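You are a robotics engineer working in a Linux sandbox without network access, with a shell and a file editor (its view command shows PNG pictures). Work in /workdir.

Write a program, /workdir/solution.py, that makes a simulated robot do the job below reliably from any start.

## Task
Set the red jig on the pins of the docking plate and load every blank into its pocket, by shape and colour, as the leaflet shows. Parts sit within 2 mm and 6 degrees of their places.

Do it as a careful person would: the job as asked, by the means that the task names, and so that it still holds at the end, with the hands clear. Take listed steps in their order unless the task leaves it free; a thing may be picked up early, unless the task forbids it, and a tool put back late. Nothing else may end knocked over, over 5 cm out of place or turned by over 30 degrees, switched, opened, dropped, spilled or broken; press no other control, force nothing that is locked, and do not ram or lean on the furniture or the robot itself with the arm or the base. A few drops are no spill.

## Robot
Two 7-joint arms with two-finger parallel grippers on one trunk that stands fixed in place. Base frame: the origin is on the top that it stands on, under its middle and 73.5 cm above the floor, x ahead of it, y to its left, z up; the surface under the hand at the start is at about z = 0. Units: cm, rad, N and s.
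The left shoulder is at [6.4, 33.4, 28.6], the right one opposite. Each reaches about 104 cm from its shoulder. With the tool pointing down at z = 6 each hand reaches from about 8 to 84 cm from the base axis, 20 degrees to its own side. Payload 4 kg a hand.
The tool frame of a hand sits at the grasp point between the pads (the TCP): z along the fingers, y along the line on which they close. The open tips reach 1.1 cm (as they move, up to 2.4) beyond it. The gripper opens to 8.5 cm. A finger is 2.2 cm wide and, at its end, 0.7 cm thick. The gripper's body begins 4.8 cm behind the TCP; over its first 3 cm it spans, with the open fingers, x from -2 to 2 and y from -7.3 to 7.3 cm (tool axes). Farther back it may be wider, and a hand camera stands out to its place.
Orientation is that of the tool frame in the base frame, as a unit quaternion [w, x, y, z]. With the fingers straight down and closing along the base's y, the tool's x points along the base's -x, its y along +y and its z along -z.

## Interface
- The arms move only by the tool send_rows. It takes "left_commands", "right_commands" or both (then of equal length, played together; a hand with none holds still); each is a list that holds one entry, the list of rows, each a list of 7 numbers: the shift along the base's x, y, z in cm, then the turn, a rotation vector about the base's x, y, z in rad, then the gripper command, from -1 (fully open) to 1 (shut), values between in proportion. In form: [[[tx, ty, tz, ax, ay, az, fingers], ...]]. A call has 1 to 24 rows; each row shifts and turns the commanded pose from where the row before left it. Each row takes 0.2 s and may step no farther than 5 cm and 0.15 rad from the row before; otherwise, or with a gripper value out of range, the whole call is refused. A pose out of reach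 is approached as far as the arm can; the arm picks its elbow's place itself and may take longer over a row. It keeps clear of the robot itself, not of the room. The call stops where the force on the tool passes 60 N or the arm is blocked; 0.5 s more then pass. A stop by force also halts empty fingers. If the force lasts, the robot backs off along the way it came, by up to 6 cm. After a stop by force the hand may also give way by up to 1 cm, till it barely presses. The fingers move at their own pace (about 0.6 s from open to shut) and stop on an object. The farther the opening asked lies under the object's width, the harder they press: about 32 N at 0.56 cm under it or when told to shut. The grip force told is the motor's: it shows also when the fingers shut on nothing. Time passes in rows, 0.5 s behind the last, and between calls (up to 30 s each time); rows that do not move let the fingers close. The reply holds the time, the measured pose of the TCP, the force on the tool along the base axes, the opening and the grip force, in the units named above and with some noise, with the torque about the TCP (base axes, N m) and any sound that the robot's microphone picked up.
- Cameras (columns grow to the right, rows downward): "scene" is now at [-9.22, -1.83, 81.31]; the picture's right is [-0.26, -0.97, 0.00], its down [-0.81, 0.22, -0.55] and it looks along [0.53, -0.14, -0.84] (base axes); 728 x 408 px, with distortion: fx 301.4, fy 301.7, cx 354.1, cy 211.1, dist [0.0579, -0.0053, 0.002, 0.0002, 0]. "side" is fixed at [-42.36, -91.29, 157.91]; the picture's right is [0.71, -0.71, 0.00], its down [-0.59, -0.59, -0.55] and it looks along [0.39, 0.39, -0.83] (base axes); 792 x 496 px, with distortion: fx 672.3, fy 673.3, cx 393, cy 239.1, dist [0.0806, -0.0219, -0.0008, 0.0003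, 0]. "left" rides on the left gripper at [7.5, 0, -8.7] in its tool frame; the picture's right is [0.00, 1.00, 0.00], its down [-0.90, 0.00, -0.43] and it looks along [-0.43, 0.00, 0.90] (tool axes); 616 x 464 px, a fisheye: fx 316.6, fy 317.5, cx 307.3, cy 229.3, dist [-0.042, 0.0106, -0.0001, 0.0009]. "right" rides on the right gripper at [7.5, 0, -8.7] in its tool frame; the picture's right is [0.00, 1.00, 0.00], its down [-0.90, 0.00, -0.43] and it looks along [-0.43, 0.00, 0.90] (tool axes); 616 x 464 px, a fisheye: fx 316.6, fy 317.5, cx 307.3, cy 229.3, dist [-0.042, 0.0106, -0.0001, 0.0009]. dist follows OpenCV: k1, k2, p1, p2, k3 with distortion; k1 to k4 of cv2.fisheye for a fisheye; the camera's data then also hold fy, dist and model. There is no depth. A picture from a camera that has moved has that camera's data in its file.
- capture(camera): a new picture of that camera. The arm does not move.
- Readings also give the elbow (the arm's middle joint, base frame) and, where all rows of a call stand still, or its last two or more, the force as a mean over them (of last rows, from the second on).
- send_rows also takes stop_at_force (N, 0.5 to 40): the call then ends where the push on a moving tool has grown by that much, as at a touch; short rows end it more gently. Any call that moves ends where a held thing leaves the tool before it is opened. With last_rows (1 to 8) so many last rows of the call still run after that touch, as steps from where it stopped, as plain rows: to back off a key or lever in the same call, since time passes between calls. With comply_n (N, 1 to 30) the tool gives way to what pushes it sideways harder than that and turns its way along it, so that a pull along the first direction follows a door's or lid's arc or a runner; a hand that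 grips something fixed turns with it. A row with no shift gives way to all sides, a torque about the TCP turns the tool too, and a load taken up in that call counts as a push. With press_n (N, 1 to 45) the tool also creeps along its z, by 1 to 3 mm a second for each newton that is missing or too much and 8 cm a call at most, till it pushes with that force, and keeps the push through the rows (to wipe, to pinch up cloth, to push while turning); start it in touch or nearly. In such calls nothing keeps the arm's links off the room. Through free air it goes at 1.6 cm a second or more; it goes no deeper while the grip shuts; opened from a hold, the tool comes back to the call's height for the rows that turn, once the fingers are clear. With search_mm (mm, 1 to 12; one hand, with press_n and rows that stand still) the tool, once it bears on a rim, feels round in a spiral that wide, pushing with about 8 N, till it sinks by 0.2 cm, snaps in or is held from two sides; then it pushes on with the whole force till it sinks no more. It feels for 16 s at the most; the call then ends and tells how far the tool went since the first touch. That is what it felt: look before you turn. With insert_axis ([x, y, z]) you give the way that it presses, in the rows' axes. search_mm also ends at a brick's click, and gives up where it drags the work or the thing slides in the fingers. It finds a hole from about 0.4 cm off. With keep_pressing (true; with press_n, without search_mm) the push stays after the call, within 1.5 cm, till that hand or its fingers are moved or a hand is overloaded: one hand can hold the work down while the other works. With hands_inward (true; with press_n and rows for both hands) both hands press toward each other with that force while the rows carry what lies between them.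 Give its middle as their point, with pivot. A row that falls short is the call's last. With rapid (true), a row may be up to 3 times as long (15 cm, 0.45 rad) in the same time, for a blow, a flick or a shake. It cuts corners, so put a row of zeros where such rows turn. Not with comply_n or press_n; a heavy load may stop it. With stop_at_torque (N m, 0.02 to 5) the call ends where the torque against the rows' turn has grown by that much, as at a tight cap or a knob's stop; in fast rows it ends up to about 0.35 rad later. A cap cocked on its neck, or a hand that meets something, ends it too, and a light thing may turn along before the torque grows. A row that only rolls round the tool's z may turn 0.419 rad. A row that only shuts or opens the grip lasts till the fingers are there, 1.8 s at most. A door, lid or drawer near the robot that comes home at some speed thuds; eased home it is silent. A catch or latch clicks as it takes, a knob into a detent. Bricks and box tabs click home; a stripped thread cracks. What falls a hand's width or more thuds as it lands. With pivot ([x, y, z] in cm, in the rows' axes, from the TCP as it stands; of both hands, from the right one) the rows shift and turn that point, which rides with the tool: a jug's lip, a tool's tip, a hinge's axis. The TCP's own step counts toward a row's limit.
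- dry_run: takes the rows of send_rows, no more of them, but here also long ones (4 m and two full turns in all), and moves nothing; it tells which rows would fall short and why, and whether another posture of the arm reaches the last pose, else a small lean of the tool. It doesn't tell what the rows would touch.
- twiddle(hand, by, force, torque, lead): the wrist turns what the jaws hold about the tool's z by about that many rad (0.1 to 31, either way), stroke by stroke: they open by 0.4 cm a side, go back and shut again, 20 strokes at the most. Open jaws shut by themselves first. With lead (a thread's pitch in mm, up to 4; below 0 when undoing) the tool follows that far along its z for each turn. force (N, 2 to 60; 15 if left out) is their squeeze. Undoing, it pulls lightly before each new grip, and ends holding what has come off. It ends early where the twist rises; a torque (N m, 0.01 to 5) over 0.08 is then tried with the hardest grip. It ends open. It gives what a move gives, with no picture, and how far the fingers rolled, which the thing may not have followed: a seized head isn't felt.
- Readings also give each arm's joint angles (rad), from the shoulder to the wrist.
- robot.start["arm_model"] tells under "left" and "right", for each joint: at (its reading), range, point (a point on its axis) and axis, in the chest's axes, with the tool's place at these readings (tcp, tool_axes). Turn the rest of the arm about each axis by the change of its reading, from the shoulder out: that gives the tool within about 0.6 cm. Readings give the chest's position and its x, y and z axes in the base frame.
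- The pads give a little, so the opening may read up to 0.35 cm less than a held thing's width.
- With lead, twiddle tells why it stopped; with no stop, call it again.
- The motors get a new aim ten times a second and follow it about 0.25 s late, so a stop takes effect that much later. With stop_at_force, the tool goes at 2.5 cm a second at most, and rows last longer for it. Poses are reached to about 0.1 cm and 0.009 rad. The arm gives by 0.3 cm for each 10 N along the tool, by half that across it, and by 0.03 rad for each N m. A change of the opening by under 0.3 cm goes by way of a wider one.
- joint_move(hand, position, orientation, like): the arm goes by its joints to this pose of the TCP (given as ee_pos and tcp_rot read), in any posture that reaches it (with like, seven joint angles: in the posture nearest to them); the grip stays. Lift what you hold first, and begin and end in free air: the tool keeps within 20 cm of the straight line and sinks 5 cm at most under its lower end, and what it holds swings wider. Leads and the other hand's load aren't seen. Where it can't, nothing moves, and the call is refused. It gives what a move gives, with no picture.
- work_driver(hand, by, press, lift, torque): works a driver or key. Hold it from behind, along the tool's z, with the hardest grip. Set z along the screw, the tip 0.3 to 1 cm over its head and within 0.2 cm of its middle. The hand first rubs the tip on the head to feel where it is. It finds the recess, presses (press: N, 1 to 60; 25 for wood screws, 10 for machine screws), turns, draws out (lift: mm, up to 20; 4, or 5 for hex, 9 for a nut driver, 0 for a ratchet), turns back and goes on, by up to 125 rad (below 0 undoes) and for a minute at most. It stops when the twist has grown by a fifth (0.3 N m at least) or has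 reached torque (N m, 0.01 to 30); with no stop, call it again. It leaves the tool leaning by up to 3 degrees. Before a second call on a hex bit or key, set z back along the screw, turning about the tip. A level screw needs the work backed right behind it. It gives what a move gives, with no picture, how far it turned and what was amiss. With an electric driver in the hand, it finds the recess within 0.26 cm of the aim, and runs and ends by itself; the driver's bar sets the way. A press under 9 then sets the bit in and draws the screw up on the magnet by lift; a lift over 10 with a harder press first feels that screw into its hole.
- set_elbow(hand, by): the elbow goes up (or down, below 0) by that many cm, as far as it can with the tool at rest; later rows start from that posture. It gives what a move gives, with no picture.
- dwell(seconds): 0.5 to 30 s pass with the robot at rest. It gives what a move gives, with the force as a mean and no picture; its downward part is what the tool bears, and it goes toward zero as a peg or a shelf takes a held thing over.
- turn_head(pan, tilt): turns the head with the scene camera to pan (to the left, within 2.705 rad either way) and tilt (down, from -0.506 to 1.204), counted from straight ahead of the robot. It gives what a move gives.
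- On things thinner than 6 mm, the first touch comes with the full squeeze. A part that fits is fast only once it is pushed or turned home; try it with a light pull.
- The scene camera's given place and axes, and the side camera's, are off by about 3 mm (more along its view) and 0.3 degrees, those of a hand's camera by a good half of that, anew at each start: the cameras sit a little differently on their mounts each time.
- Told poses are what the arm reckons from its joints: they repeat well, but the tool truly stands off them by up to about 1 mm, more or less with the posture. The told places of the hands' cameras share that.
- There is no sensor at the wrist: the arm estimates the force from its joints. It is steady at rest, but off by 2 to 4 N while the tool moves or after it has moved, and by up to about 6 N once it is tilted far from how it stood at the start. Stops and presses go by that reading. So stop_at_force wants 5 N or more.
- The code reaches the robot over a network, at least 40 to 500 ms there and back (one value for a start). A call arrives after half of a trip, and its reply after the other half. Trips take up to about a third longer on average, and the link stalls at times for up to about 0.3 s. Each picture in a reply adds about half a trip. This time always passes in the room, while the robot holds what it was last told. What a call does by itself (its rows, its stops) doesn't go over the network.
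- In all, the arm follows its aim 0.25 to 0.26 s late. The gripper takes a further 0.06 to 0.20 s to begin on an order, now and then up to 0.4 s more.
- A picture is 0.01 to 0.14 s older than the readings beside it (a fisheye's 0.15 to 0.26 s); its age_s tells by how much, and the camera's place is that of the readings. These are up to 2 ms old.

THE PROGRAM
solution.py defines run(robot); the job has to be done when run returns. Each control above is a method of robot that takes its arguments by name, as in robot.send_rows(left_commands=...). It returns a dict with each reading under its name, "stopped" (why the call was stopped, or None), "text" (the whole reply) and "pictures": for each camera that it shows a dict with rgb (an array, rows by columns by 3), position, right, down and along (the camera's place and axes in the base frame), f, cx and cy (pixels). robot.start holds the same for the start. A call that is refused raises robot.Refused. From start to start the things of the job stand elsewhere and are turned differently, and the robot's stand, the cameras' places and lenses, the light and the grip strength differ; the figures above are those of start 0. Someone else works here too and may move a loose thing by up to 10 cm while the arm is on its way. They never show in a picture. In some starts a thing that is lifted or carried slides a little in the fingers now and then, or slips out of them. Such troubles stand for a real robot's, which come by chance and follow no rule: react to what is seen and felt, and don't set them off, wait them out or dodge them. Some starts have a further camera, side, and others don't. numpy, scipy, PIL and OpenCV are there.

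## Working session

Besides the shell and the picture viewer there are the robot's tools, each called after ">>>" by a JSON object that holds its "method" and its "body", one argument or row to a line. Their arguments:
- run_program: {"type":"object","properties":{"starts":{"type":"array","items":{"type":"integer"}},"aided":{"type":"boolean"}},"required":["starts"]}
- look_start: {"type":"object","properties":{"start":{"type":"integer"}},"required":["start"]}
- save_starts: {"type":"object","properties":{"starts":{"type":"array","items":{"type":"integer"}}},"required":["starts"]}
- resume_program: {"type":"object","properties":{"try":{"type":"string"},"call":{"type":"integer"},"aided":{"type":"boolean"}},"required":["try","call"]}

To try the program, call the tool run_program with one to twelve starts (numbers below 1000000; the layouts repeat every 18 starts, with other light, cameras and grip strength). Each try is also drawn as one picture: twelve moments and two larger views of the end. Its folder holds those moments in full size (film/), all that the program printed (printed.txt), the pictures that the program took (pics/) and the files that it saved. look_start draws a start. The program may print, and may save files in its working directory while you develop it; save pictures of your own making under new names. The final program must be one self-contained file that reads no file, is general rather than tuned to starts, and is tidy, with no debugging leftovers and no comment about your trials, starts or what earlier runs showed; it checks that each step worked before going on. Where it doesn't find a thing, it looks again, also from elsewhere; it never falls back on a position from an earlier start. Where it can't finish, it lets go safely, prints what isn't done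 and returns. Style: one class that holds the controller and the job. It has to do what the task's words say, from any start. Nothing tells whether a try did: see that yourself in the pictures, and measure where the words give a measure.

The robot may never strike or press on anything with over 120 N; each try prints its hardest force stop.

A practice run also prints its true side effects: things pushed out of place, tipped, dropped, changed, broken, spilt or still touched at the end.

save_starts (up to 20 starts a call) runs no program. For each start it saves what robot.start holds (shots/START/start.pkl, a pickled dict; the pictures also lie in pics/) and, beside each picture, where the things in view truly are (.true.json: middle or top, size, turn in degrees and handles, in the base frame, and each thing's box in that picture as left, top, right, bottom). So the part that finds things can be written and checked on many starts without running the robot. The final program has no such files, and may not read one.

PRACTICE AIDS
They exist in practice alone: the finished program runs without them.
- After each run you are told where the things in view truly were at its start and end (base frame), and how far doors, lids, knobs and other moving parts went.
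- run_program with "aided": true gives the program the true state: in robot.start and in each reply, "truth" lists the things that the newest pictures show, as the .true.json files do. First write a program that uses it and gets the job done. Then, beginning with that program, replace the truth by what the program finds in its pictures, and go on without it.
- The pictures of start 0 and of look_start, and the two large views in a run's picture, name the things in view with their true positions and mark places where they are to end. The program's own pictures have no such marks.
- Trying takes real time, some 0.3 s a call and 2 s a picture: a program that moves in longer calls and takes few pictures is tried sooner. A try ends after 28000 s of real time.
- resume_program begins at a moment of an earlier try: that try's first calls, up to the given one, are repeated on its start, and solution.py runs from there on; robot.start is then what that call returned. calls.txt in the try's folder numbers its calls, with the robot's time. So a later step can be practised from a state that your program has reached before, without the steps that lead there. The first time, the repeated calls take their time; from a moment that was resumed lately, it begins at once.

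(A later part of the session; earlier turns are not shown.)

```bash
cd /workdir && sed -n 1,330p src/e_job.py
```

```text
# ---------------------------------------------------------------- the controller and the job

class JigLoader:
    """Finds the things on the bench, docks the jig and loads it; one hand works at a time."""

    def __init__(self, robot):
        self.robot, self.readings = robot, robot.start
        self.hand = "right"
        self.openings = {hand: FULL_OPENING for hand in SHOULDERS}
        self.scatter = np.zeros(6)  # the part of the last move's miss that the next move won't repeat
        self.setbacks = {hand: 0.0 for hand in SHOULDERS}  # added cost for a hand whose plans have failed
        self.mounts = {}  # each hand camera's correction, once it is measured
        self.plate = self.leaflet = None
        self.jig, self.docked = None, False
        self.loose, self.seated = [], {}  # the known blanks: lying about, and by pocket
        self.load = None  # the plan for what the hand holds
        self.astray = None  # a thing that has left the hand and has to be found again
        self.surveys = 0

    # ---- moving

    def pose(self):
        w, *xyz = self.readings[self.hand + "_tcp_rot"]
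        axes = Rotation.from_quat([*xyz, w]).as_matrix() * [-1, 1, -1]
        return pose_from(np.array(self.readings[self.hand + "_ee_pos"]) - TIP * axes[:, 2], axes)

    def width(self):
        return self.readings[self.hand + "_grip_width"]

    def from_here(self, path):
        poses = np.array([self.pose() - self.scatter, *path])
        poses[:, 3] = np.unwrap(poses[:, 3])
        return poses

    def send(self, rows, **options):
        """Play rows; tells whether they ran to their end. Raises if the load has left the fingers."""
        track = self.readings[self.hand + "_ee_pos"] + np.cumsum(rows, axis=0)[:, :3]
        for first in range(0, len(rows), 24):
            self.readings = self.robot.send_rows(**{self.hand + "_commands": [rows[first:first + 24]]}, **options)
            if self.load and abs(self.width() - self.load.width) > 0.5:
                row = np.linalg.norm(track - self.readings[self.hand + "_ee_pos"], axis=1).argmin()
                overrun = pose_of(*track[row] - track[max(row - 2, 0)])
                self.astray = SimpleNamespace(kind=self.load.kind, pose=self.load_pose() - overrun)
                load, self.load = self.load, None
                self.set_fingers(load.width + GRIP_PLAY)
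                raise RuntimeError(f"the {self.astray.kind} piece slipped out of the fingers")
            if self.readings["stopped"]:
                return False
        return True

    def rest(self, count=1):
        return count * [[0.0] * 6 + [1 - 2 * self.openings[self.hand] / FULL_OPENING]]

    def move(self, *path, stride, rest=0, **options):
        """Lead the hand through poses, pausing at each corner; tells whether it got to the end."""
        poses, rows = self.from_here(path), []
        for leg in zip(poses, poses[1:]):
            if not rows or np.abs(leg[1] - leg[0]).max() > 0.01:
                rows += self.rest(len(rows) > 0) + rows_along(between(leg, stride, 0.14), self.openings[self.hand])
        arrived = self.send(rows + self.rest(rest), **options)
        miss = (self.pose() - poses[-1])[:3]
        self.scatter[:3] = 0.6 * miss * (arrived and np.linalg.norm(miss) < 0.2)
        return arrived

    def follow(self, path):
        """Go along a path through free air and come to rest."""
        stride = 4.0 if not self.load else 2.0 if self.load.kind == "jig" else 3.0
        if not self.move(*path, stride=stride, rest=2):
            raise RuntimeError(f"the {self.hand} hand was stopped on its way: {self.readings['stopped']}")

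    def rise(self, height):
        self.move(raised(self.pose(), height), stride=1.5, rest=2)

    def set_fingers(self, opening):
        self.openings[self.hand] = opening
        self.send(self.rest(2))

    def in_reach(self, path):
        rows = rows_along(between(self.from_here(path), 40, 1.6), self.openings[self.hand])
        try:
            return "fall short" not in self.robot.dry_run(**{self.hand + "_commands": [rows]})["text"]
        except self.robot.Refused:
            return False

    def raise_elbow(self):
        """Bring the elbow back to the top, which the plans count on, where it has drifted aside."""
        top = SHOULDERS[self.hand][2] + UPPER_ARM * np.cos(arm_state(self.hand, self.pose()).lean)
        if self.readings[self.hand + "_elbow"][2] < top - 1.5:
            self.readings = self.robot.set_elbow(hand=self.hand, by=30)

    def unwind(self):
        """In free air, take out the twist that the shoulder or the wrist has gathered."""
        _, second, third, fourth, _, sixth, last = self.readings[self.hand + "_joint angles"]
        here, shoulder = self.pose()[:3], SHOULDERS[self.hand]
        if here[2] > 18 and sheet_gap(self.leaflet, here) > 8 and (abs(third) > 0.6 or second < 0 or abs(last) > 2.5):
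            way = np.arctan2(here[1] - shoulder[1], here[0] - shoulder[0])
            x, y, z, w = Rotation.from_matrix(axes_of(pose_of(*here, way + PI)) * [-1, 1, -1]).as_quat().tolist()
            like = np.array([-np.sign(shoulder[1]) * way, max(second, 0.3), 0, fourth, 0, sixth, 0])
            with suppress(self.robot.Refused):
                self.readings = self.robot.joint_move(hand=self.hand, position=self.readings[self.hand + "_ee_pos"],
                                                      orientation=[w, x, y, z], like=like.tolist())

    # ---- planning

    def fixtures(self):
        """What stands fixed: the table, the plate and its pins, the wall, the neighbours and the robot's stand."""
        solids = [solid(rectangle(300, 300), pose_of(0, 0, 0), floor=True), solid(PLATE, self.plate, floor=True),
                  solid(rectangle(150, 20), combined(self.plate, pose_of(0, BENCH_BACK + 20, 99)))]
        solids += [solid(regular(6, 1.1), combined(self.plate, pose_of(x, 0, PIN_HEIGHT))) for x in PINS]
        solids += [solid(rectangle(20, 99), combined(self.plate, pose_of(side * (BENCH_SIDE + 25), 0, 20)))
                   for side in (-1, 1)]
        return solids + [solid(polygon, pose_of(*top), depth) for polygon, top, depth in STAND]

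    def solids(self, ignored=None):
        """All that a hand has to keep off."""
        solids = self.fixtures()
        if self.jig and self.jig is not ignored:
            solids += [solid(JIG.outline, self.jig.pose, floor=True), solid_of(self.jig)]
        return solids + [solid_of(blank) for blank in [*self.loose, *self.seated.values()] if blank is not ignored]

    def gaps(self, points, solids):
        """How far, up to 1 cm, each set of points keeps from the leaflet and from each solid."""
        gaps = [sheet_gap(self.leaflet, points) - 0.4] + [solid_gap(body, points) for body in solids]
        return np.minimum(np.stack([gap.min(axis=-1) for gap in gaps], axis=-1), 1)

    def crowding(self, poses, points, ignored=None):
        """The cost of how close a hand comes to things at each pose; endless where it would touch."""
        gaps = self.gaps(placed(points, poses), self.solids(ignored))
        return np.where(gaps.min(axis=-1) < 0.12, np.inf, 8 * (np.maximum(0.8 - gaps, 0) ** 2).sum(axis=-1))

    def routes(self, start, goal, points, need, ignored=None):
        """Paths on which these points of the hand keep clear and the arm in its range, the easiest first."""
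        ends, solids = np.array([start, goal]), self.solids(ignored)
        room = np.minimum(self.gaps(placed(points, ends), solids).min(axis=0), need) - 0.03
        least = min(arm_state(self.hand, ends).slack.min(), 0.0) - 0.02

        def passable(poses):
            arm = arm_state(self.hand, poses)
            return (arm.slack.min() >= least and np.abs(np.diff(arm.roll)).max() < 2
                    and all((self.gaps(placed(points, part), solids) >= room).all() for part in (poses[::6], poses)))

        for path in paths_between(start, goal):
            if passable(between(path, 1.5, 0.12)):
                yield list(between(path, 1000, 3.0)[1:])

    def free_routes(self, goal, opening):
        return self.routes(self.pose(), goal, hand_points(opening), 0.95)

    def laden_routes(self, start, goal, plan):
        points = np.vstack([hand_points(plan.width), placed(skin_of(plan.kind), inverse(plan.hold))])
        return self.routes(start, goal, points, 0.6, plan.thing)

    def place_costs(self, kind, target, ignored):
        """For each grip on a thing, the hand's pose at a target, and for each hand the cost of getting there."""
        holds, widths, _, _ = grips_of(kind)
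        places = combined(target, holds)
        costs = self.crowding(places, np.array([hand_points(width, RELEASE_PLAY) for width in widths]), ignored)
        costs += 25 * np.maximum(-holds[:, 5] - 0.45, 0)  # too flat a view to aim by
        return places, {hand: costs + strain(hand, places, raised(places, LIFT)) for hand in SHOULDERS}

    def plans(self, thing, target):
        """Ways to pick a thing up, the cheapest first; those without a place need a new grip on the way."""
        holds, widths, costs, alike = grips_of(thing.kind)
        picks = combined(thing.pose, holds)
        looks = combined(picks, pose_of(0, 0, JIG_STANDOFF if thing.kind == "jig" else STANDOFF))
        places, ends = self.place_costs(thing.kind, target, thing)
        least = min((costs + end).min() for end in ends.values())
        fingers = np.array([hand_points(width, play_for(thing.kind)) for width in widths])
        costs = costs + self.crowding(picks, fingers, thing) + self.crowding(looks, fingers, thing)
        plans = []
        for hand in SHOULDERS if np.isfinite(least) else ():
            rolls = arm_state(hand, picks).roll
            totals = costs + strain(hand, picks, looks, raised(picks, LIFT)) + self.setbacks[hand]
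            totals += 5.0 * (hand != ("left" if thing.kind == "jig" else "right")) + 2.0 * (hand != self.hand)
            ready = self.close_to(looks) * (hand == self.hand)
            if hand == self.hand:
                totals += 0.3 * np.abs(rolls - arm_state(hand, self.pose()).roll) - ready
            turns = np.abs(rolls[:, None] - arm_state(hand, places).roll)
            direct = np.where(alike, (totals - 1.5 * ready)[:, None] + ends[hand] + 0.3 * turns - least, np.inf)
            choices = [(direct[i, j], i, j) for i in np.argsort(direct.min(axis=1))[:10]
                       for j in np.argsort(direct[i])[:2]]
            choices += [(totals[i] + 6, i, None) for i in np.argsort(totals)[:10] if thing.kind != "jig"]
            plans += [SimpleNamespace(cost=cost, hand=hand, thing=thing, kind=thing.kind, width=widths[i],
                                      look=looks[i], pick=picks[i], hold=holds[i if j is None else j],
                                      place=None if j is None else places[j])
                      for cost, i, j in choices if np.isfinite(cost)]
        return sorted(plans, key=lambda plan: plan.cost)

    def close_to(self, poses):
        """Whether the hand is all but at each of these poses."""
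        offsets = poses - self.pose()
        return (np.linalg.norm(offsets[..., :3], axis=-1) < 2) & (np.abs(wrap(offsets[..., 3:])).max(axis=-1) < 0.25)

    def routed(self, plan):
        """Give a plan its paths; tells whether the arm can go all of its way."""
        plan.approach = next(self.free_routes(plan.look, plan.width + play_for(plan.kind)), None)
        plan.carry = [raised(plan.pick, LIFT)]
        if plan.approach is None:
            return False
        if plan.place is None:
            return self.in_reach([*plan.approach, plan.pick, *plan.carry])
        onward = next(self.laden_routes(plan.carry[0], raised(plan.place, LIFT), plan), None)
        plan.carry += onward or []
        return onward is not None and self.in_reach([*plan.approach, plan.pick, *plan.carry, plan.place])

    def choose(self, things, target):
        """The easiest plan for one of these things that an arm can follow, or None."""
        plans = sorted((plan for thing in things for plan in self.plans(thing, target)), key=lambda plan: plan.cost)
        for hand in dict.fromkeys(plan.hand for plan in plans):
            self.use(hand)
            for prepare in (self.raise_elbow, self.park):
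                prepare()
                for plan in [plan for plan in plans if plan.hand == hand][:30]:
                    if self.routed(plan):
                        return plan
            self.setbacks[hand] += 10
        return None

    def travel(self, goals):
        """Take the empty hand to the first of these poses that it can get to; tells whether it could."""
        self.raise_elbow()
        for goal in goals:
            for path in islice(self.free_routes(goal, self.openings[self.hand]), 2):
                if self.in_reach(path):
                    self.follow(path)
                    return True
        return False

    def views_of(self, hand, point, distance, yaw):
        """Hand poses from which its camera looks at a point, the best first."""
        aims = np.array([pose_of(*point, yaw + turn, 0, tilt) for turn in np.arange(-PI, PI, PI / 8) for tilt in TILTS])
        poses = combined(aims, pose_of(0, 0, distance))
        costs = np.abs(aims[:, 3] - yaw) + tilt_cost(aims[:, 5]) + strain(hand, poses)
        costs += self.crowding(poses, hand_points(self.openings[hand], 2.0))
        return [poses[index] for index in np.argsort(costs)[:8] if np.isfinite(costs[index])]

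    def look_at(self, point, distance, yaw=None):
        """A picture of a point from about that far beyond the fingertips."""
        for _ in range(2):
            if self.travel(self.views_of(self.hand, point, distance, self.pose()[3] if yaw is None else yaw)):
                return self.capture()
            self.park()
        raise RuntimeError(f"the {self.hand} hand can't get a view of {np.round(point)}")

    def look_round(self, point, distances):
        """Pictures of a point from several sides."""
        x, y = SHOULDERS[self.hand][:2] - point[:2]
        turns = np.linspace(-1.8, 1.8, len(distances)) * (1 if wrap(self.pose()[3] - np.arctan2(y, x)) < 0 else -1)
        return [self.look_at(point, distance, np.arctan2(y, x) + turn) for turn, distance in zip(turns, distances)]

    def park(self):
        """Take the hand up and aside, out of the other one's way and the scene camera's sight."""
        side = np.sign(SHOULDERS[self.hand][1])
        spot = np.array([46, side * max(side * self.plate[1] + 42, 48), 8])
        for _ in range(2):
            self.unwind()
            in_the_way = side * (spot[1] - self.pose()[1]) > 6 or self.pose()[2] < 20
            if in_the_way and not self.travel(self.views_of(self.hand, spot, 20, self.pose()[3])):
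                self.rise(max(22 - self.pose()[2], 0))

    def use(self, hand):
        """Change to this hand, with its camera calibrated."""
        if hand != self.hand:
            self.park()
            self.hand = hand
        if hand not in self.mounts:
            self.calibrate()

    # ---- looking

    def capture(self):
        """A view from the working hand's camera, with its fingers masked out."""
        view = make_view(self.robot.capture(camera=self.hand)["pictures"][self.hand])
        sections = finger_sections(self.width())
        parts = [placed(np.vstack(pair) * [1, side, 1], self.pose())
                 for pair in zip(sections, sections[1:]) for side in (1, -1)]
        return without(remounted(view, self.mounts.get(self.hand, np.zeros(6))), parts, 5)

    def scene(self):
        return make_view(self.robot.capture(camera="scene")["pictures"]["scene"])

    def on_bench(self, points):
        x, y, _ = np.moveaxis(seen_from(self.plate, points), -1, 0)
        return (np.abs(x) < BENCH_SIDE) & (-BENCH_FRONT < y) & (y < BENCH_BACK)

    def in_the_open(self, view, spot):
        """Whether a spot lies on the bare bench, with no fixture between it and the camera."""
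        return (self.on_bench(spot) and polygon_gap(PLATE, seen_from(self.plate, spot)) > 0.5
                and self.gaps(np.linspace(spot, view.place, 40), self.fixtures()).min() > -0.2)

    def leaflet_corners(self):
        corners = rectangle(SHEET_HALF_WIDTH, SHEET_LENGTH / 2) + [0, SHEET_LENGTH / 2]
        return placed(sheet_points(*corners.T), self.leaflet)

    def find_fixtures(self):
        """Find the plate and the leaflet with the scene camera, clearing its sight and turning it if need be."""
        view = make_view(self.robot.start["pictures"]["scene"])
        for pan, tilt in ((0.0, 0.95), (-0.4, 0.95), (0.4, 0.95), (0.0, 0.8), (0.0, 1.1)):
            plate_score, plate = spot_plate(view, (38, 0), 35)
            plate = fit_edges([view], outline(PLATE, 0.5), plate, [1, 1, 0, 0.1, 0, 0], (3, 2, 2)).pose
            leaflet_score, leaflet = spot_leaflet(view, plate)
            if plate_score > 0.55 and leaflet_score > 0.5:
                self.plate, self.leaflet = plate, leaflet
                return view
            for self.hand in SHOULDERS:
                here, aside = self.pose(), 1.7 * SHOULDERS[self.hand][1]
                self.follow([raised(here, max(31 - here[2], 0)), pose_of(44, aside, 31, here[3])])
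            self.readings = self.robot.turn_head(pan=pan, tilt=tilt)
            view = self.scene()
        raise RuntimeError("the docking plate or the leaflet is nowhere in sight")

    def find_jig(self, view):
        """Find the jig among the reddest places on the bench with the scene camera."""
        grid = level_grid(np.array([*self.plate[:2], JIG_HEIGHT]), BENCH_SIDE, 1.0)
        for pan in (0.4, 0.0, -0.4, 0.8, None):
            view = without(view, [self.leaflet_corners()])
            red = np.clip(sample(redness(view.rgb), project(view, grid)), 0, 0.5)
            red = cv2.blur(red * (in_sight(view, grid) & self.on_bench(grid)), (17, 17))
            peaks = (red == cv2.dilate(red, np.ones((21, 21), np.uint8))) & (red > 0.04)
            for centre in grid[peaks][np.argsort(-red[peaks])][:3]:
                score, pose = spot_jig(view, centre, 9)
                if score > 0.35:
                    self.jig = SimpleNamespace(kind="jig", pose=pose)
                    return
            if pan is not None:
                self.park()
                self.readings = self.robot.turn_head(pan=pan, tilt=0.95)
                view = self.scene()
```

```bash
cd /workdir && sed -n 330,731p src/e_job.py
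```

```text
                view = self.scene()
        raise RuntimeError("the jig is nowhere in sight")

    def fit_jig(self, views, pose, freedom, reaches, hidden=(), **options):
        """Refine the jig's pose on what the handle and the blanks leave in sight of its face."""
        bodies = [body_of("jig", pose), *hidden, *(body_of(blank.kind, blank.pose) for blank in self.seated.values())]
        return fit_edges([without(view, bodies, 4) for view in views], jig_edges(0.4), pose, freedom, reaches,
                         into_red=True, **options)

    def sight_jig(self, view, near):
        """The jig's pose in a hand camera's view, level or not, or None."""
        for height in (near[2], JIG_HEIGHT, JIG_HEIGHT + 0.8, JIG_HEIGHT + 1.8):
            pose = spot_jig(view, np.array([*near[:2], height]), 12)[1]
            fit = self.fit_jig([view], pose, [1, 1, 0.5, 0.1, 0.05, 0.05], (12, 8, 5, 3, 2))
            if fit.share > 0.55 and fit.count > 100:
                return fit.pose
        return None

    def docked_jig(self, views, hidden=()):
        """The docked jig's pose by these views, as an arm's reckoning differs a little from place to place."""
        return self.fit_jig(views, self.jig.pose, [0.2, 0.2, 0.03, 0.003, 0, 0], (7, 4, 2, 2), hidden).pose

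    def refind_jig(self):
        """Find the jig with the scene camera, when a hand's camera has missed it."""
        self.park()
        self.find_jig(self.scene())

    def calibrate(self):
        """Measure how the hand's camera sits on its mount, from three views of the jig."""
        for _ in range(3):
            views = self.look_round(self.jig.pose[:3], (16, 8, 12))
            pose = self.sight_jig(views[-1], self.jig.pose)
            if pose is None:
                self.refind_jig()
                continue
            self.jig.pose = pose
            fit = self.fit_jig(views, resting(pose, (JIG_HEIGHT, JIG_HEIGHT + PLATE_HEIGHT), 0.6),
                               [0.5, 0.5, 0, 0.03, 0, 0], (12, 8, 5, 3, 2, 2),
                               mount_freedom=np.repeat([0.25, 0.006], 3))
            if fit.share > 0.7:
                self.jig.pose, self.mounts[self.hand] = fit.pose, fit.mount
                return
        raise RuntimeError(f"the {self.hand} camera's views of the jig don't agree")

    def measure_plate(self):
        """Measure the plate from two sides, and move the leaflet by what the scene camera was off."""
        for distance in (15, 20, 12):
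            views = self.look_round(self.plate[:3], (distance, distance))
            fit = fit_edges(views, outline(PLATE, 0.3), spot_plate(views[0], self.plate, 4)[1],
                            [0.5, 0.5, 0, 0.05, 0, 0], (4, 3, 2, 2))
            if fit.share > 0.5:
                self.leaflet = combined(fit.pose, combined(inverse(self.plate), self.leaflet))
                self.plate = fit.pose
                return
        raise RuntimeError("the plate's edges can't be made out")

    def note_blanks(self, view, expected=()):
        """Bring the list of loose blanks up to date with what a view shows on the table."""
        upper, lower = ([blank for blank in self.loose if perched(blank) == up] for up in (True, False))
        view = without(view, [body_of(blank.kind, blank.pose) for blank in upper], 4)
        found = [identify_blank(view, blank.pose[:3]) for blank in expected]
        for spot in blank_spots(view)[:30]:
            pixel = pixel_size(view, spot)
            if pixel < 0.25 and self.in_the_open(view, spot):
                better = [blank for blank in [*found, *lower] if blank.pixel < 1.3 * pixel
                          and blank.score > SURE and np.linalg.norm(blank.pose[:2] - spot[:2]) < 0.8]
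                found += better[:1] or [identify_blank(view, spot)]
        kept = sorted((blank for blank in found if blank.score > LIKELY), key=lambda blank: -blank.score)
        for blank in lower:
            plain = (pixel_size(view, blank.pose[:3]) < 0.09 and self.in_the_open(view, blank.pose[:3])
                     and in_sight(view, placed(regular(8, 2.2), blank.pose)).all())
            if not plain and all(blank is not other for other in expected):
                kept.append(blank)
        self.loose = []
        for blank in kept:
            if all(np.linalg.norm(blank.pose[:2] - other.pose[:2]) > 2.2 for other in self.loose):
                self.loose.append(blank)
        self.loose += upper

    def surplus(self):
        """A blank, seen only from afar, of a kind of which more are listed than the leaflet shows; or None."""
        listed = [blank.kind for blank in [*self.loose, *self.seated.values()]]
        return min((blank for blank in self.loose if blank.pixel > 0.08 and blank.score > 0
                    and listed.count(blank.kind) > sum(pocket[0] == blank.kind for pocket in POCKETS)),
                   key=lambda blank: blank.score, default=None)

    def survey(self):
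        """Look closely at a blank that may be mistaken, or else over the next part of the bench."""
        spots = placed(list(product(np.arange(-44, 50, 22), np.arange(-26, 25, 22))), self.plate) * [1, 1, 0]
        spots = [spot for spot in spots
                 if sheet_gap(self.leaflet, spot) > 2 and polygon_gap(PLATE, seen_from(self.plate, spot)) > 0]
        spots.sort(key=lambda spot: np.linalg.norm(seen_from(self.plate, spot)[:2] - (30, -2)))
        rounds, index = divmod(self.surveys, len(spots))
        spot, distance, doubtful = spots[index], 19 - 5 * (rounds % 2), self.surplus()
        if doubtful:
            spot, distance, doubtful.score = doubtful.pose[:3], 7, 0.0
        else:
            self.surveys += 1
        for hand in sorted(SHOULDERS, key=lambda hand: abs(SHOULDERS[hand][1] - spot[1] + 25)):
            x, y = SHOULDERS[hand][:2] - spot[:2]
            goals = self.views_of(hand, spot, distance, np.arctan2(y, x) + 2.1 * rounds)
            if goals:
                self.use(hand)
                if self.travel(goals):
                    self.note_blanks(self.capture(), [doubtful] if doubtful else [])
                    return

    def strike_off(self, blank):
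        """Give up the pose of a fallen blank; if it was seen for sure, it has to be traced anew."""
        self.loose = [other for other in self.loose if other is not blank]
        self.astray = blank if blank.score >= SURE else None

    def observe(self, thing):
        """Look at a thing from just before the grip; gives it as it lies now, or None if it isn't there."""
        view = self.capture()
        if thing.kind == "jig":
            pose = self.sight_jig(view, thing.pose)
            if pose is None:
                return self.refind_jig()
            thing.pose = pose
            return thing
        if perched(thing):
            fit = fit_edges([view], blank_edges(SHAPES[thing.kind]), thing.pose,
                            [0.15, 0.15, 0.15, 0.05, 0, 0], (7, 4, 2))
            if fit.share < 0.35:
                self.strike_off(thing)
                raise RuntimeError(f"the {thing.kind} blank isn't where it fell")
            thing.pose = fit.pose
            return thing
        self.note_blanks(view, [thing])
        return next((blank for blank in self.loose if blank.kind == thing.kind
                     and np.linalg.norm(blank.pose[:2] - thing.pose[:2]) < 2), None)

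    def load_pose(self):
        return combined(self.pose(), inverse(self.load.hold))

    def target_of(self, index):
        """Where the jig (no index) or a pocket's blank has to be."""
        return raised(self.plate, JIG_HEIGHT) if index is None else pocket_pose(index, self.jig.pose)

    def sits_in_pocket(self, index, views):
        """Whether the views show a blank lying flat and square in its pocket; several also tell its height."""
        kind, several = POCKETS[index][0], len(views) > 1
        target = pocket_pose(index, self.docked_jig(views, [body_of(kind, self.target_of(index))]))
        shape, views = SHAPES[kind], [without(view, [body_of("jig", self.jig.pose)]) for view in views]
        freedom = [0.1, 0.1, 0.2 * several, 0.03 * (shape is not ROUND), 0.1 * several, 0.1 * several]
        fit = fit_edges(views, outline(shape.outline, 0.2), target, freedom, (4, 3, 2), silhouette=several)
        x, y, z = (fit.pose - target)[:3]
        if np.median(doubts_in(views, kind, target)) > 0.7:
            return False
        return fit.share > 0.5 and np.hypot(x, y) < 0.23 and -0.33 < z < 0.18 and apart(fit.pose, target)[1] < 0.14

    def find_astray(self):
        """Find a thing that has left the hand, wherever and however it lies."""
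        kind, near = self.astray.kind, self.astray.pose
        if kind == "jig":
            self.jig.pose = pose_of(*near[:2], JIG_HEIGHT + 1.5, near[3])
            self.rise(8)
            pose = self.sight_jig(self.look_at(self.jig.pose[:3], 14), self.jig.pose)
            if pose is None:
                self.refind_jig()
            else:
                self.jig.pose = pose
        else:
            self.rise(max(9 - self.pose()[2], 0))
            self.set_fingers(FULL_OPENING)
            views = self.look_round(np.array([*near[:2], 2.0]), (10, 10, 10))
            for index, pocket in enumerate(POCKETS):
                empty = pocket[0] == kind and index not in self.seated
                if empty and apart(self.target_of(index), near)[0] < 13 and self.sits_in_pocket(index, views):
                    self.seated[index] = SimpleNamespace(kind=kind, pose=self.target_of(index))
                    self.astray = None
                    return
            screens = [self.leaflet_corners(), body_of("jig", self.jig.pose)]
            blank = trace_blank([without(view, screens) for view in views], kind, near, self.solids())
            self.loose += [blank] if blank else []
            for view in views:
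                self.note_blanks(view)
        self.astray = None

    # ---- handling

    def take(self, kind, target):
        """Find a thing of this kind, look at it closely, grip it and lift it."""
        self.setbacks = dict.fromkeys(SHOULDERS, 0.0)
        seen = next((blank for blank in self.loose if blank.kind == kind and perched(blank)), None)
        looks = surveys = 0
        while looks < LOOKS and surveys < SURVEYS:
            things = [self.jig] if kind == "jig" else [blank for blank in self.loose if blank.kind == kind]
            plan = seen and self.choose([seen], target) or self.choose(things, target)
            if plan is None and kind == "jig":
                break
            if plan is None:
                seen, surveys = self.survey(), surveys + 1
            elif plan.thing is seen and self.close_to(plan.look):
                return self.grip(plan)
            else:
                self.openings[self.hand] = plan.width + play_for(kind)
                self.follow(plan.approach)
                seen, looks = self.observe(plan.thing), looks + 1
        raise LookupError(f"no {kind} piece that a hand can take was found")

    def grip(self, plan):
        """Grip a thing and carry it along the plan's path."""
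        self.openings[self.hand] = plan.width + play_for(plan.kind)
        over = combined(plan.pick, pose_of(0, 0, 2.8 if plan.kind == "jig" else 1.8))
        gripped = self.move(over, plan.pick, stride=0.5, stop_at_force=10)
        if gripped:
            self.set_fingers(0.0)
            gripped = abs(self.width() - plan.width) < 0.25
        if not gripped:
            self.set_fingers(plan.width + play_for(plan.kind))
            self.move(plan.look, stride=1.5)
            if plan.kind != "jig" and perched(plan.thing):
                self.strike_off(plan.thing)
            raise RuntimeError(f"the grip on the {plan.kind} piece missed")
        self.loose = [blank for blank in self.loose if blank is not plan.thing]
        miss = combined(inverse(plan.pick), self.pose()) * [1, 0, 1, 0, 0, 1]  # the fingers square up the rest
        self.load = changed(plan, hold=combined(plan.hold, miss))
        self.follow(plan.carry)

    def carry(self, place):
        """Bring the load over a place; tells whether there was a way."""
        for path in islice(self.laden_routes(self.pose(), raised(place, LIFT), self.load), 3):
            if self.in_reach([*path, place]):
                self.follow(path)
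                return True
        return False

    def lower(self, place, over):
        """Lower the load straight down from a height till it bears on something; tells how high it stopped."""
        self.move(raised(place, over), raised(place, -0.4), stride=0.3, stop_at_force=8)
        return self.pose()[2] - place[2]

    def release(self):
        load, self.load = self.load, None
        self.set_fingers(load.width + RELEASE_PLAY)
        back = pose_of(0, 0, STANDOFF + 2 * (load.kind == "jig"))
        self.move(raised(self.pose(), 1.5), combined(self.pose(), back), stride=1.5, rest=2)

    def resting_places(self, target):
        """Poses for the load on the free table; first those from which a new grip brings it to its target easily."""
        load, here = self.load, self.load_pose()
        if load.kind == "jig":
            yield resting(load.thing.pose, (JIG_HEIGHT,), 0.3)
            return
        spots = placed(list(product(np.arange(-40, 50, 3), np.arange(-24, 13, 3))), self.plate) * [1, 1, 0]
        patches = spots[:, None] + level_grid(np.array([0, 0, 0.4]), 3, 1.5).reshape(-1, 3)
        spots = spots[self.gaps(patches, self.solids()).min(axis=1) > 0.95]
        poses = np.array([pose_of(x, y, BLANK_HEIGHT, here[3] + turn)
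                          for x, y, _ in spots for turn in np.arange(-PI, PI, PI / 4)])
        places = combined(poses, lowering_hold(load.hold))
        costs = 0.1 * np.linalg.norm(poses[:, :2] - here[:2], axis=1) + 0.5 * np.abs(poses[:, 3] - here[3])
        costs += 0.05 * np.linalg.norm(poses[:, :2] - target[:2], axis=1)
        costs += strain(self.hand, places, raised(places, LIFT))
        best = np.argsort(costs)[:300]
        best = best[np.isfinite(costs[best] + self.crowding(places[best], hand_points(load.width, GRIP_PLAY)))]
        put_off = []
        for pose in poses[best[::3]]:
            plans = self.plans(SimpleNamespace(kind=load.kind, pose=pose), target)
            cost = min((plan.cost for plan in plans if plan.place is not None), default=np.inf)
            if cost < 4.5:
                yield pose
            else:
                put_off.append((cost, pose))
        yield from (pose for _, pose in sorted(put_off, key=lambda pair: pair[0]))

    def set_down(self, target):
        """Put the load on a free spot of the table, to be gripped anew."""
        kind, hold = self.load.kind, self.load.hold
        for pose in islice(self.resting_places(target), 20):
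            place = combined(pose, lowering_hold(hold))
            if self.carry(place):
                if self.lower(raised(place, -0.5), 1.5) < 1.5 or kind == "jig":
                    thing = SimpleNamespace(kind=kind, pose=self.load_pose(), pixel=0.0, score=SURE)
                    if abs(hold[5]) > 2:  # now on its side, where a look hardly tells its top from its foot
                        self.loose.append(thing)
                    else:
                        self.astray = thing
                    return self.release()
                self.rise(LIFT)
        raise RuntimeError(f"there is no free spot for the {kind} piece")

    def aim(self, index):
        """Look at the load and at where it has to go; gives the hand's pose that seats it."""
        view, load, pose = self.capture(), self.load, self.load_pose()
        if load.kind == "jig":
            fit = self.fit_jig([view], pose, [0.5, 0.5, 0.3, 0.03, 0.02, 0.08], (16, 10, 6, 3, 2, 2))
            if fit.share < 0.5:
                raise RuntimeError("the jig in the hand can't be made out")
            load.hold = combined(inverse(fit.pose), self.pose())
            return combined(self.target_of(None), load.hold)
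        jig = self.docked_jig([view], [body_of(load.kind, pose)])
        fit = fit_held_blank(view, load.kind, pose, self.pose())
        if fit.share < 0.4:
            raise RuntimeError(f"the {load.kind} blank has slid in the fingers")
        return combined(pocket_pose(index, jig), combined(inverse(fit.pose), self.pose()))

    def put(self, index):
        """Push the load home from over its place, feeling for the hole if it stops on the rim."""
        depth = PIN_HEIGHT if index is None else POCKET_DEPTH
        for _ in range(2):
            place = self.aim(index)
            height = self.lower(place, depth + 0.35)
            if 0.25 < height < depth + 0.4:
                self.send(self.rest(2), press_n=10, search_mm=4, insert_axis=[0, 0, -1])
                height = self.pose()[2] - place[2]
            if height < 0.33:
                return self.release()
            self.move(raised(self.pose(), 1.0), raised(place, LIFT), stride=1.0, rest=2)
        raise RuntimeError(f"the {self.load.kind} piece doesn't go home")

    # ---- the job

    def check_placed(self, index):
        """Check by a picture that what was just let go sits in its place."""
        target = self.target_of(index)
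        if index is None:
            self.jig.pose = target
            pose = self.sight_jig(self.capture(), target)
            distance, angle = (np.inf, 0) if pose is None else apart(pose, target)
            self.docked = distance < 0.35 and angle < 0.025
            self.astray = None if self.docked else self.jig
        elif self.sits_in_pocket(index, [self.capture()]):
            self.seated[index] = SimpleNamespace(kind=POCKETS[index][0], pose=target)
        else:
            self.astray = SimpleNamespace(kind=POCKETS[index][0], pose=target)
        if self.astray:
            raise RuntimeError(f"the {self.astray.kind} piece doesn't seem to sit right")

    def done(self, index):
        return self.docked if index is None else index in self.seated

    def bring(self, index):
        """Bring the jig (no index) or a pocket's blank to its place, recovering from what goes wrong."""
        kind, plate_searched = "jig" if index is None else POCKETS[index][0], False
        for _ in range(ATTEMPTS):
            try:
                if self.load:
                    self.set_down(self.target_of(index))
                if self.astray:
                    self.find_astray()
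                if self.done(index):
                    return
                self.take(kind, self.target_of(index))
                if self.load.place is not None:
                    self.put(index)
                    self.check_placed(index)
            except (RuntimeError, self.robot.Refused) as trouble:
                print(f"Trying again: {trouble}.")
            except LookupError as trouble:
                if plate_searched:
                    print(f"Giving this up for now: {trouble}.")
                    return
                self.astray, plate_searched = SimpleNamespace(kind=kind, pose=self.plate), True

    def inspect(self):
        """Look at the loaded jig from three sides; what doesn't sit right counts as astray again."""
        self.openings[self.hand] = FULL_OPENING
        views = self.look_round(self.jig.pose[:3], (13, 13, 13))
        for index in list(self.seated):
            if not self.sits_in_pocket(index, views):
                print(f"The {POCKETS[index][0]} blank of pocket {index + 1} doesn't seem to sit right.")
                self.astray = self.seated.pop(index)
                self.find_astray()

    def finish(self):
        """Let go safely, take the hand clear and tell what isn't done."""
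        try:
            if self.load:
                self.lower(raised(self.pose(), -8), 8)
                self.release()
            if self.plate is not None:
                self.park()
        except (RuntimeError, self.robot.Refused) as trouble:
            print(f"While taking the hand clear: {trouble}.")
        undone = [] if self.docked else ["the jig isn't on its pins"]
        undone += [f"pocket {index + 1} lacks its {pocket[0]} blank"
                   for index, pocket in enumerate(POCKETS) if not self.done(index)]
        print("Not done: " + "; ".join(undone) + "." if undone else "The jig is docked and loaded.")

    def run(self):
        try:
            self.find_jig(self.find_fixtures())
            self.use("left")
            self.measure_plate()
            self.bring(None)
            for _ in range(3 if self.docked else 0):
                for index in range(len(POCKETS)):
                    self.bring(index)
                if not self.load:
                    self.inspect()
                if len(self.seated) == len(POCKETS):
                    break
        except (RuntimeError, self.robot.Refused) as trouble:
            print(f"Stopping: {trouble}.")
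        finally:
            self.finish()


def run(robot):
    JigLoader(robot).run()
```

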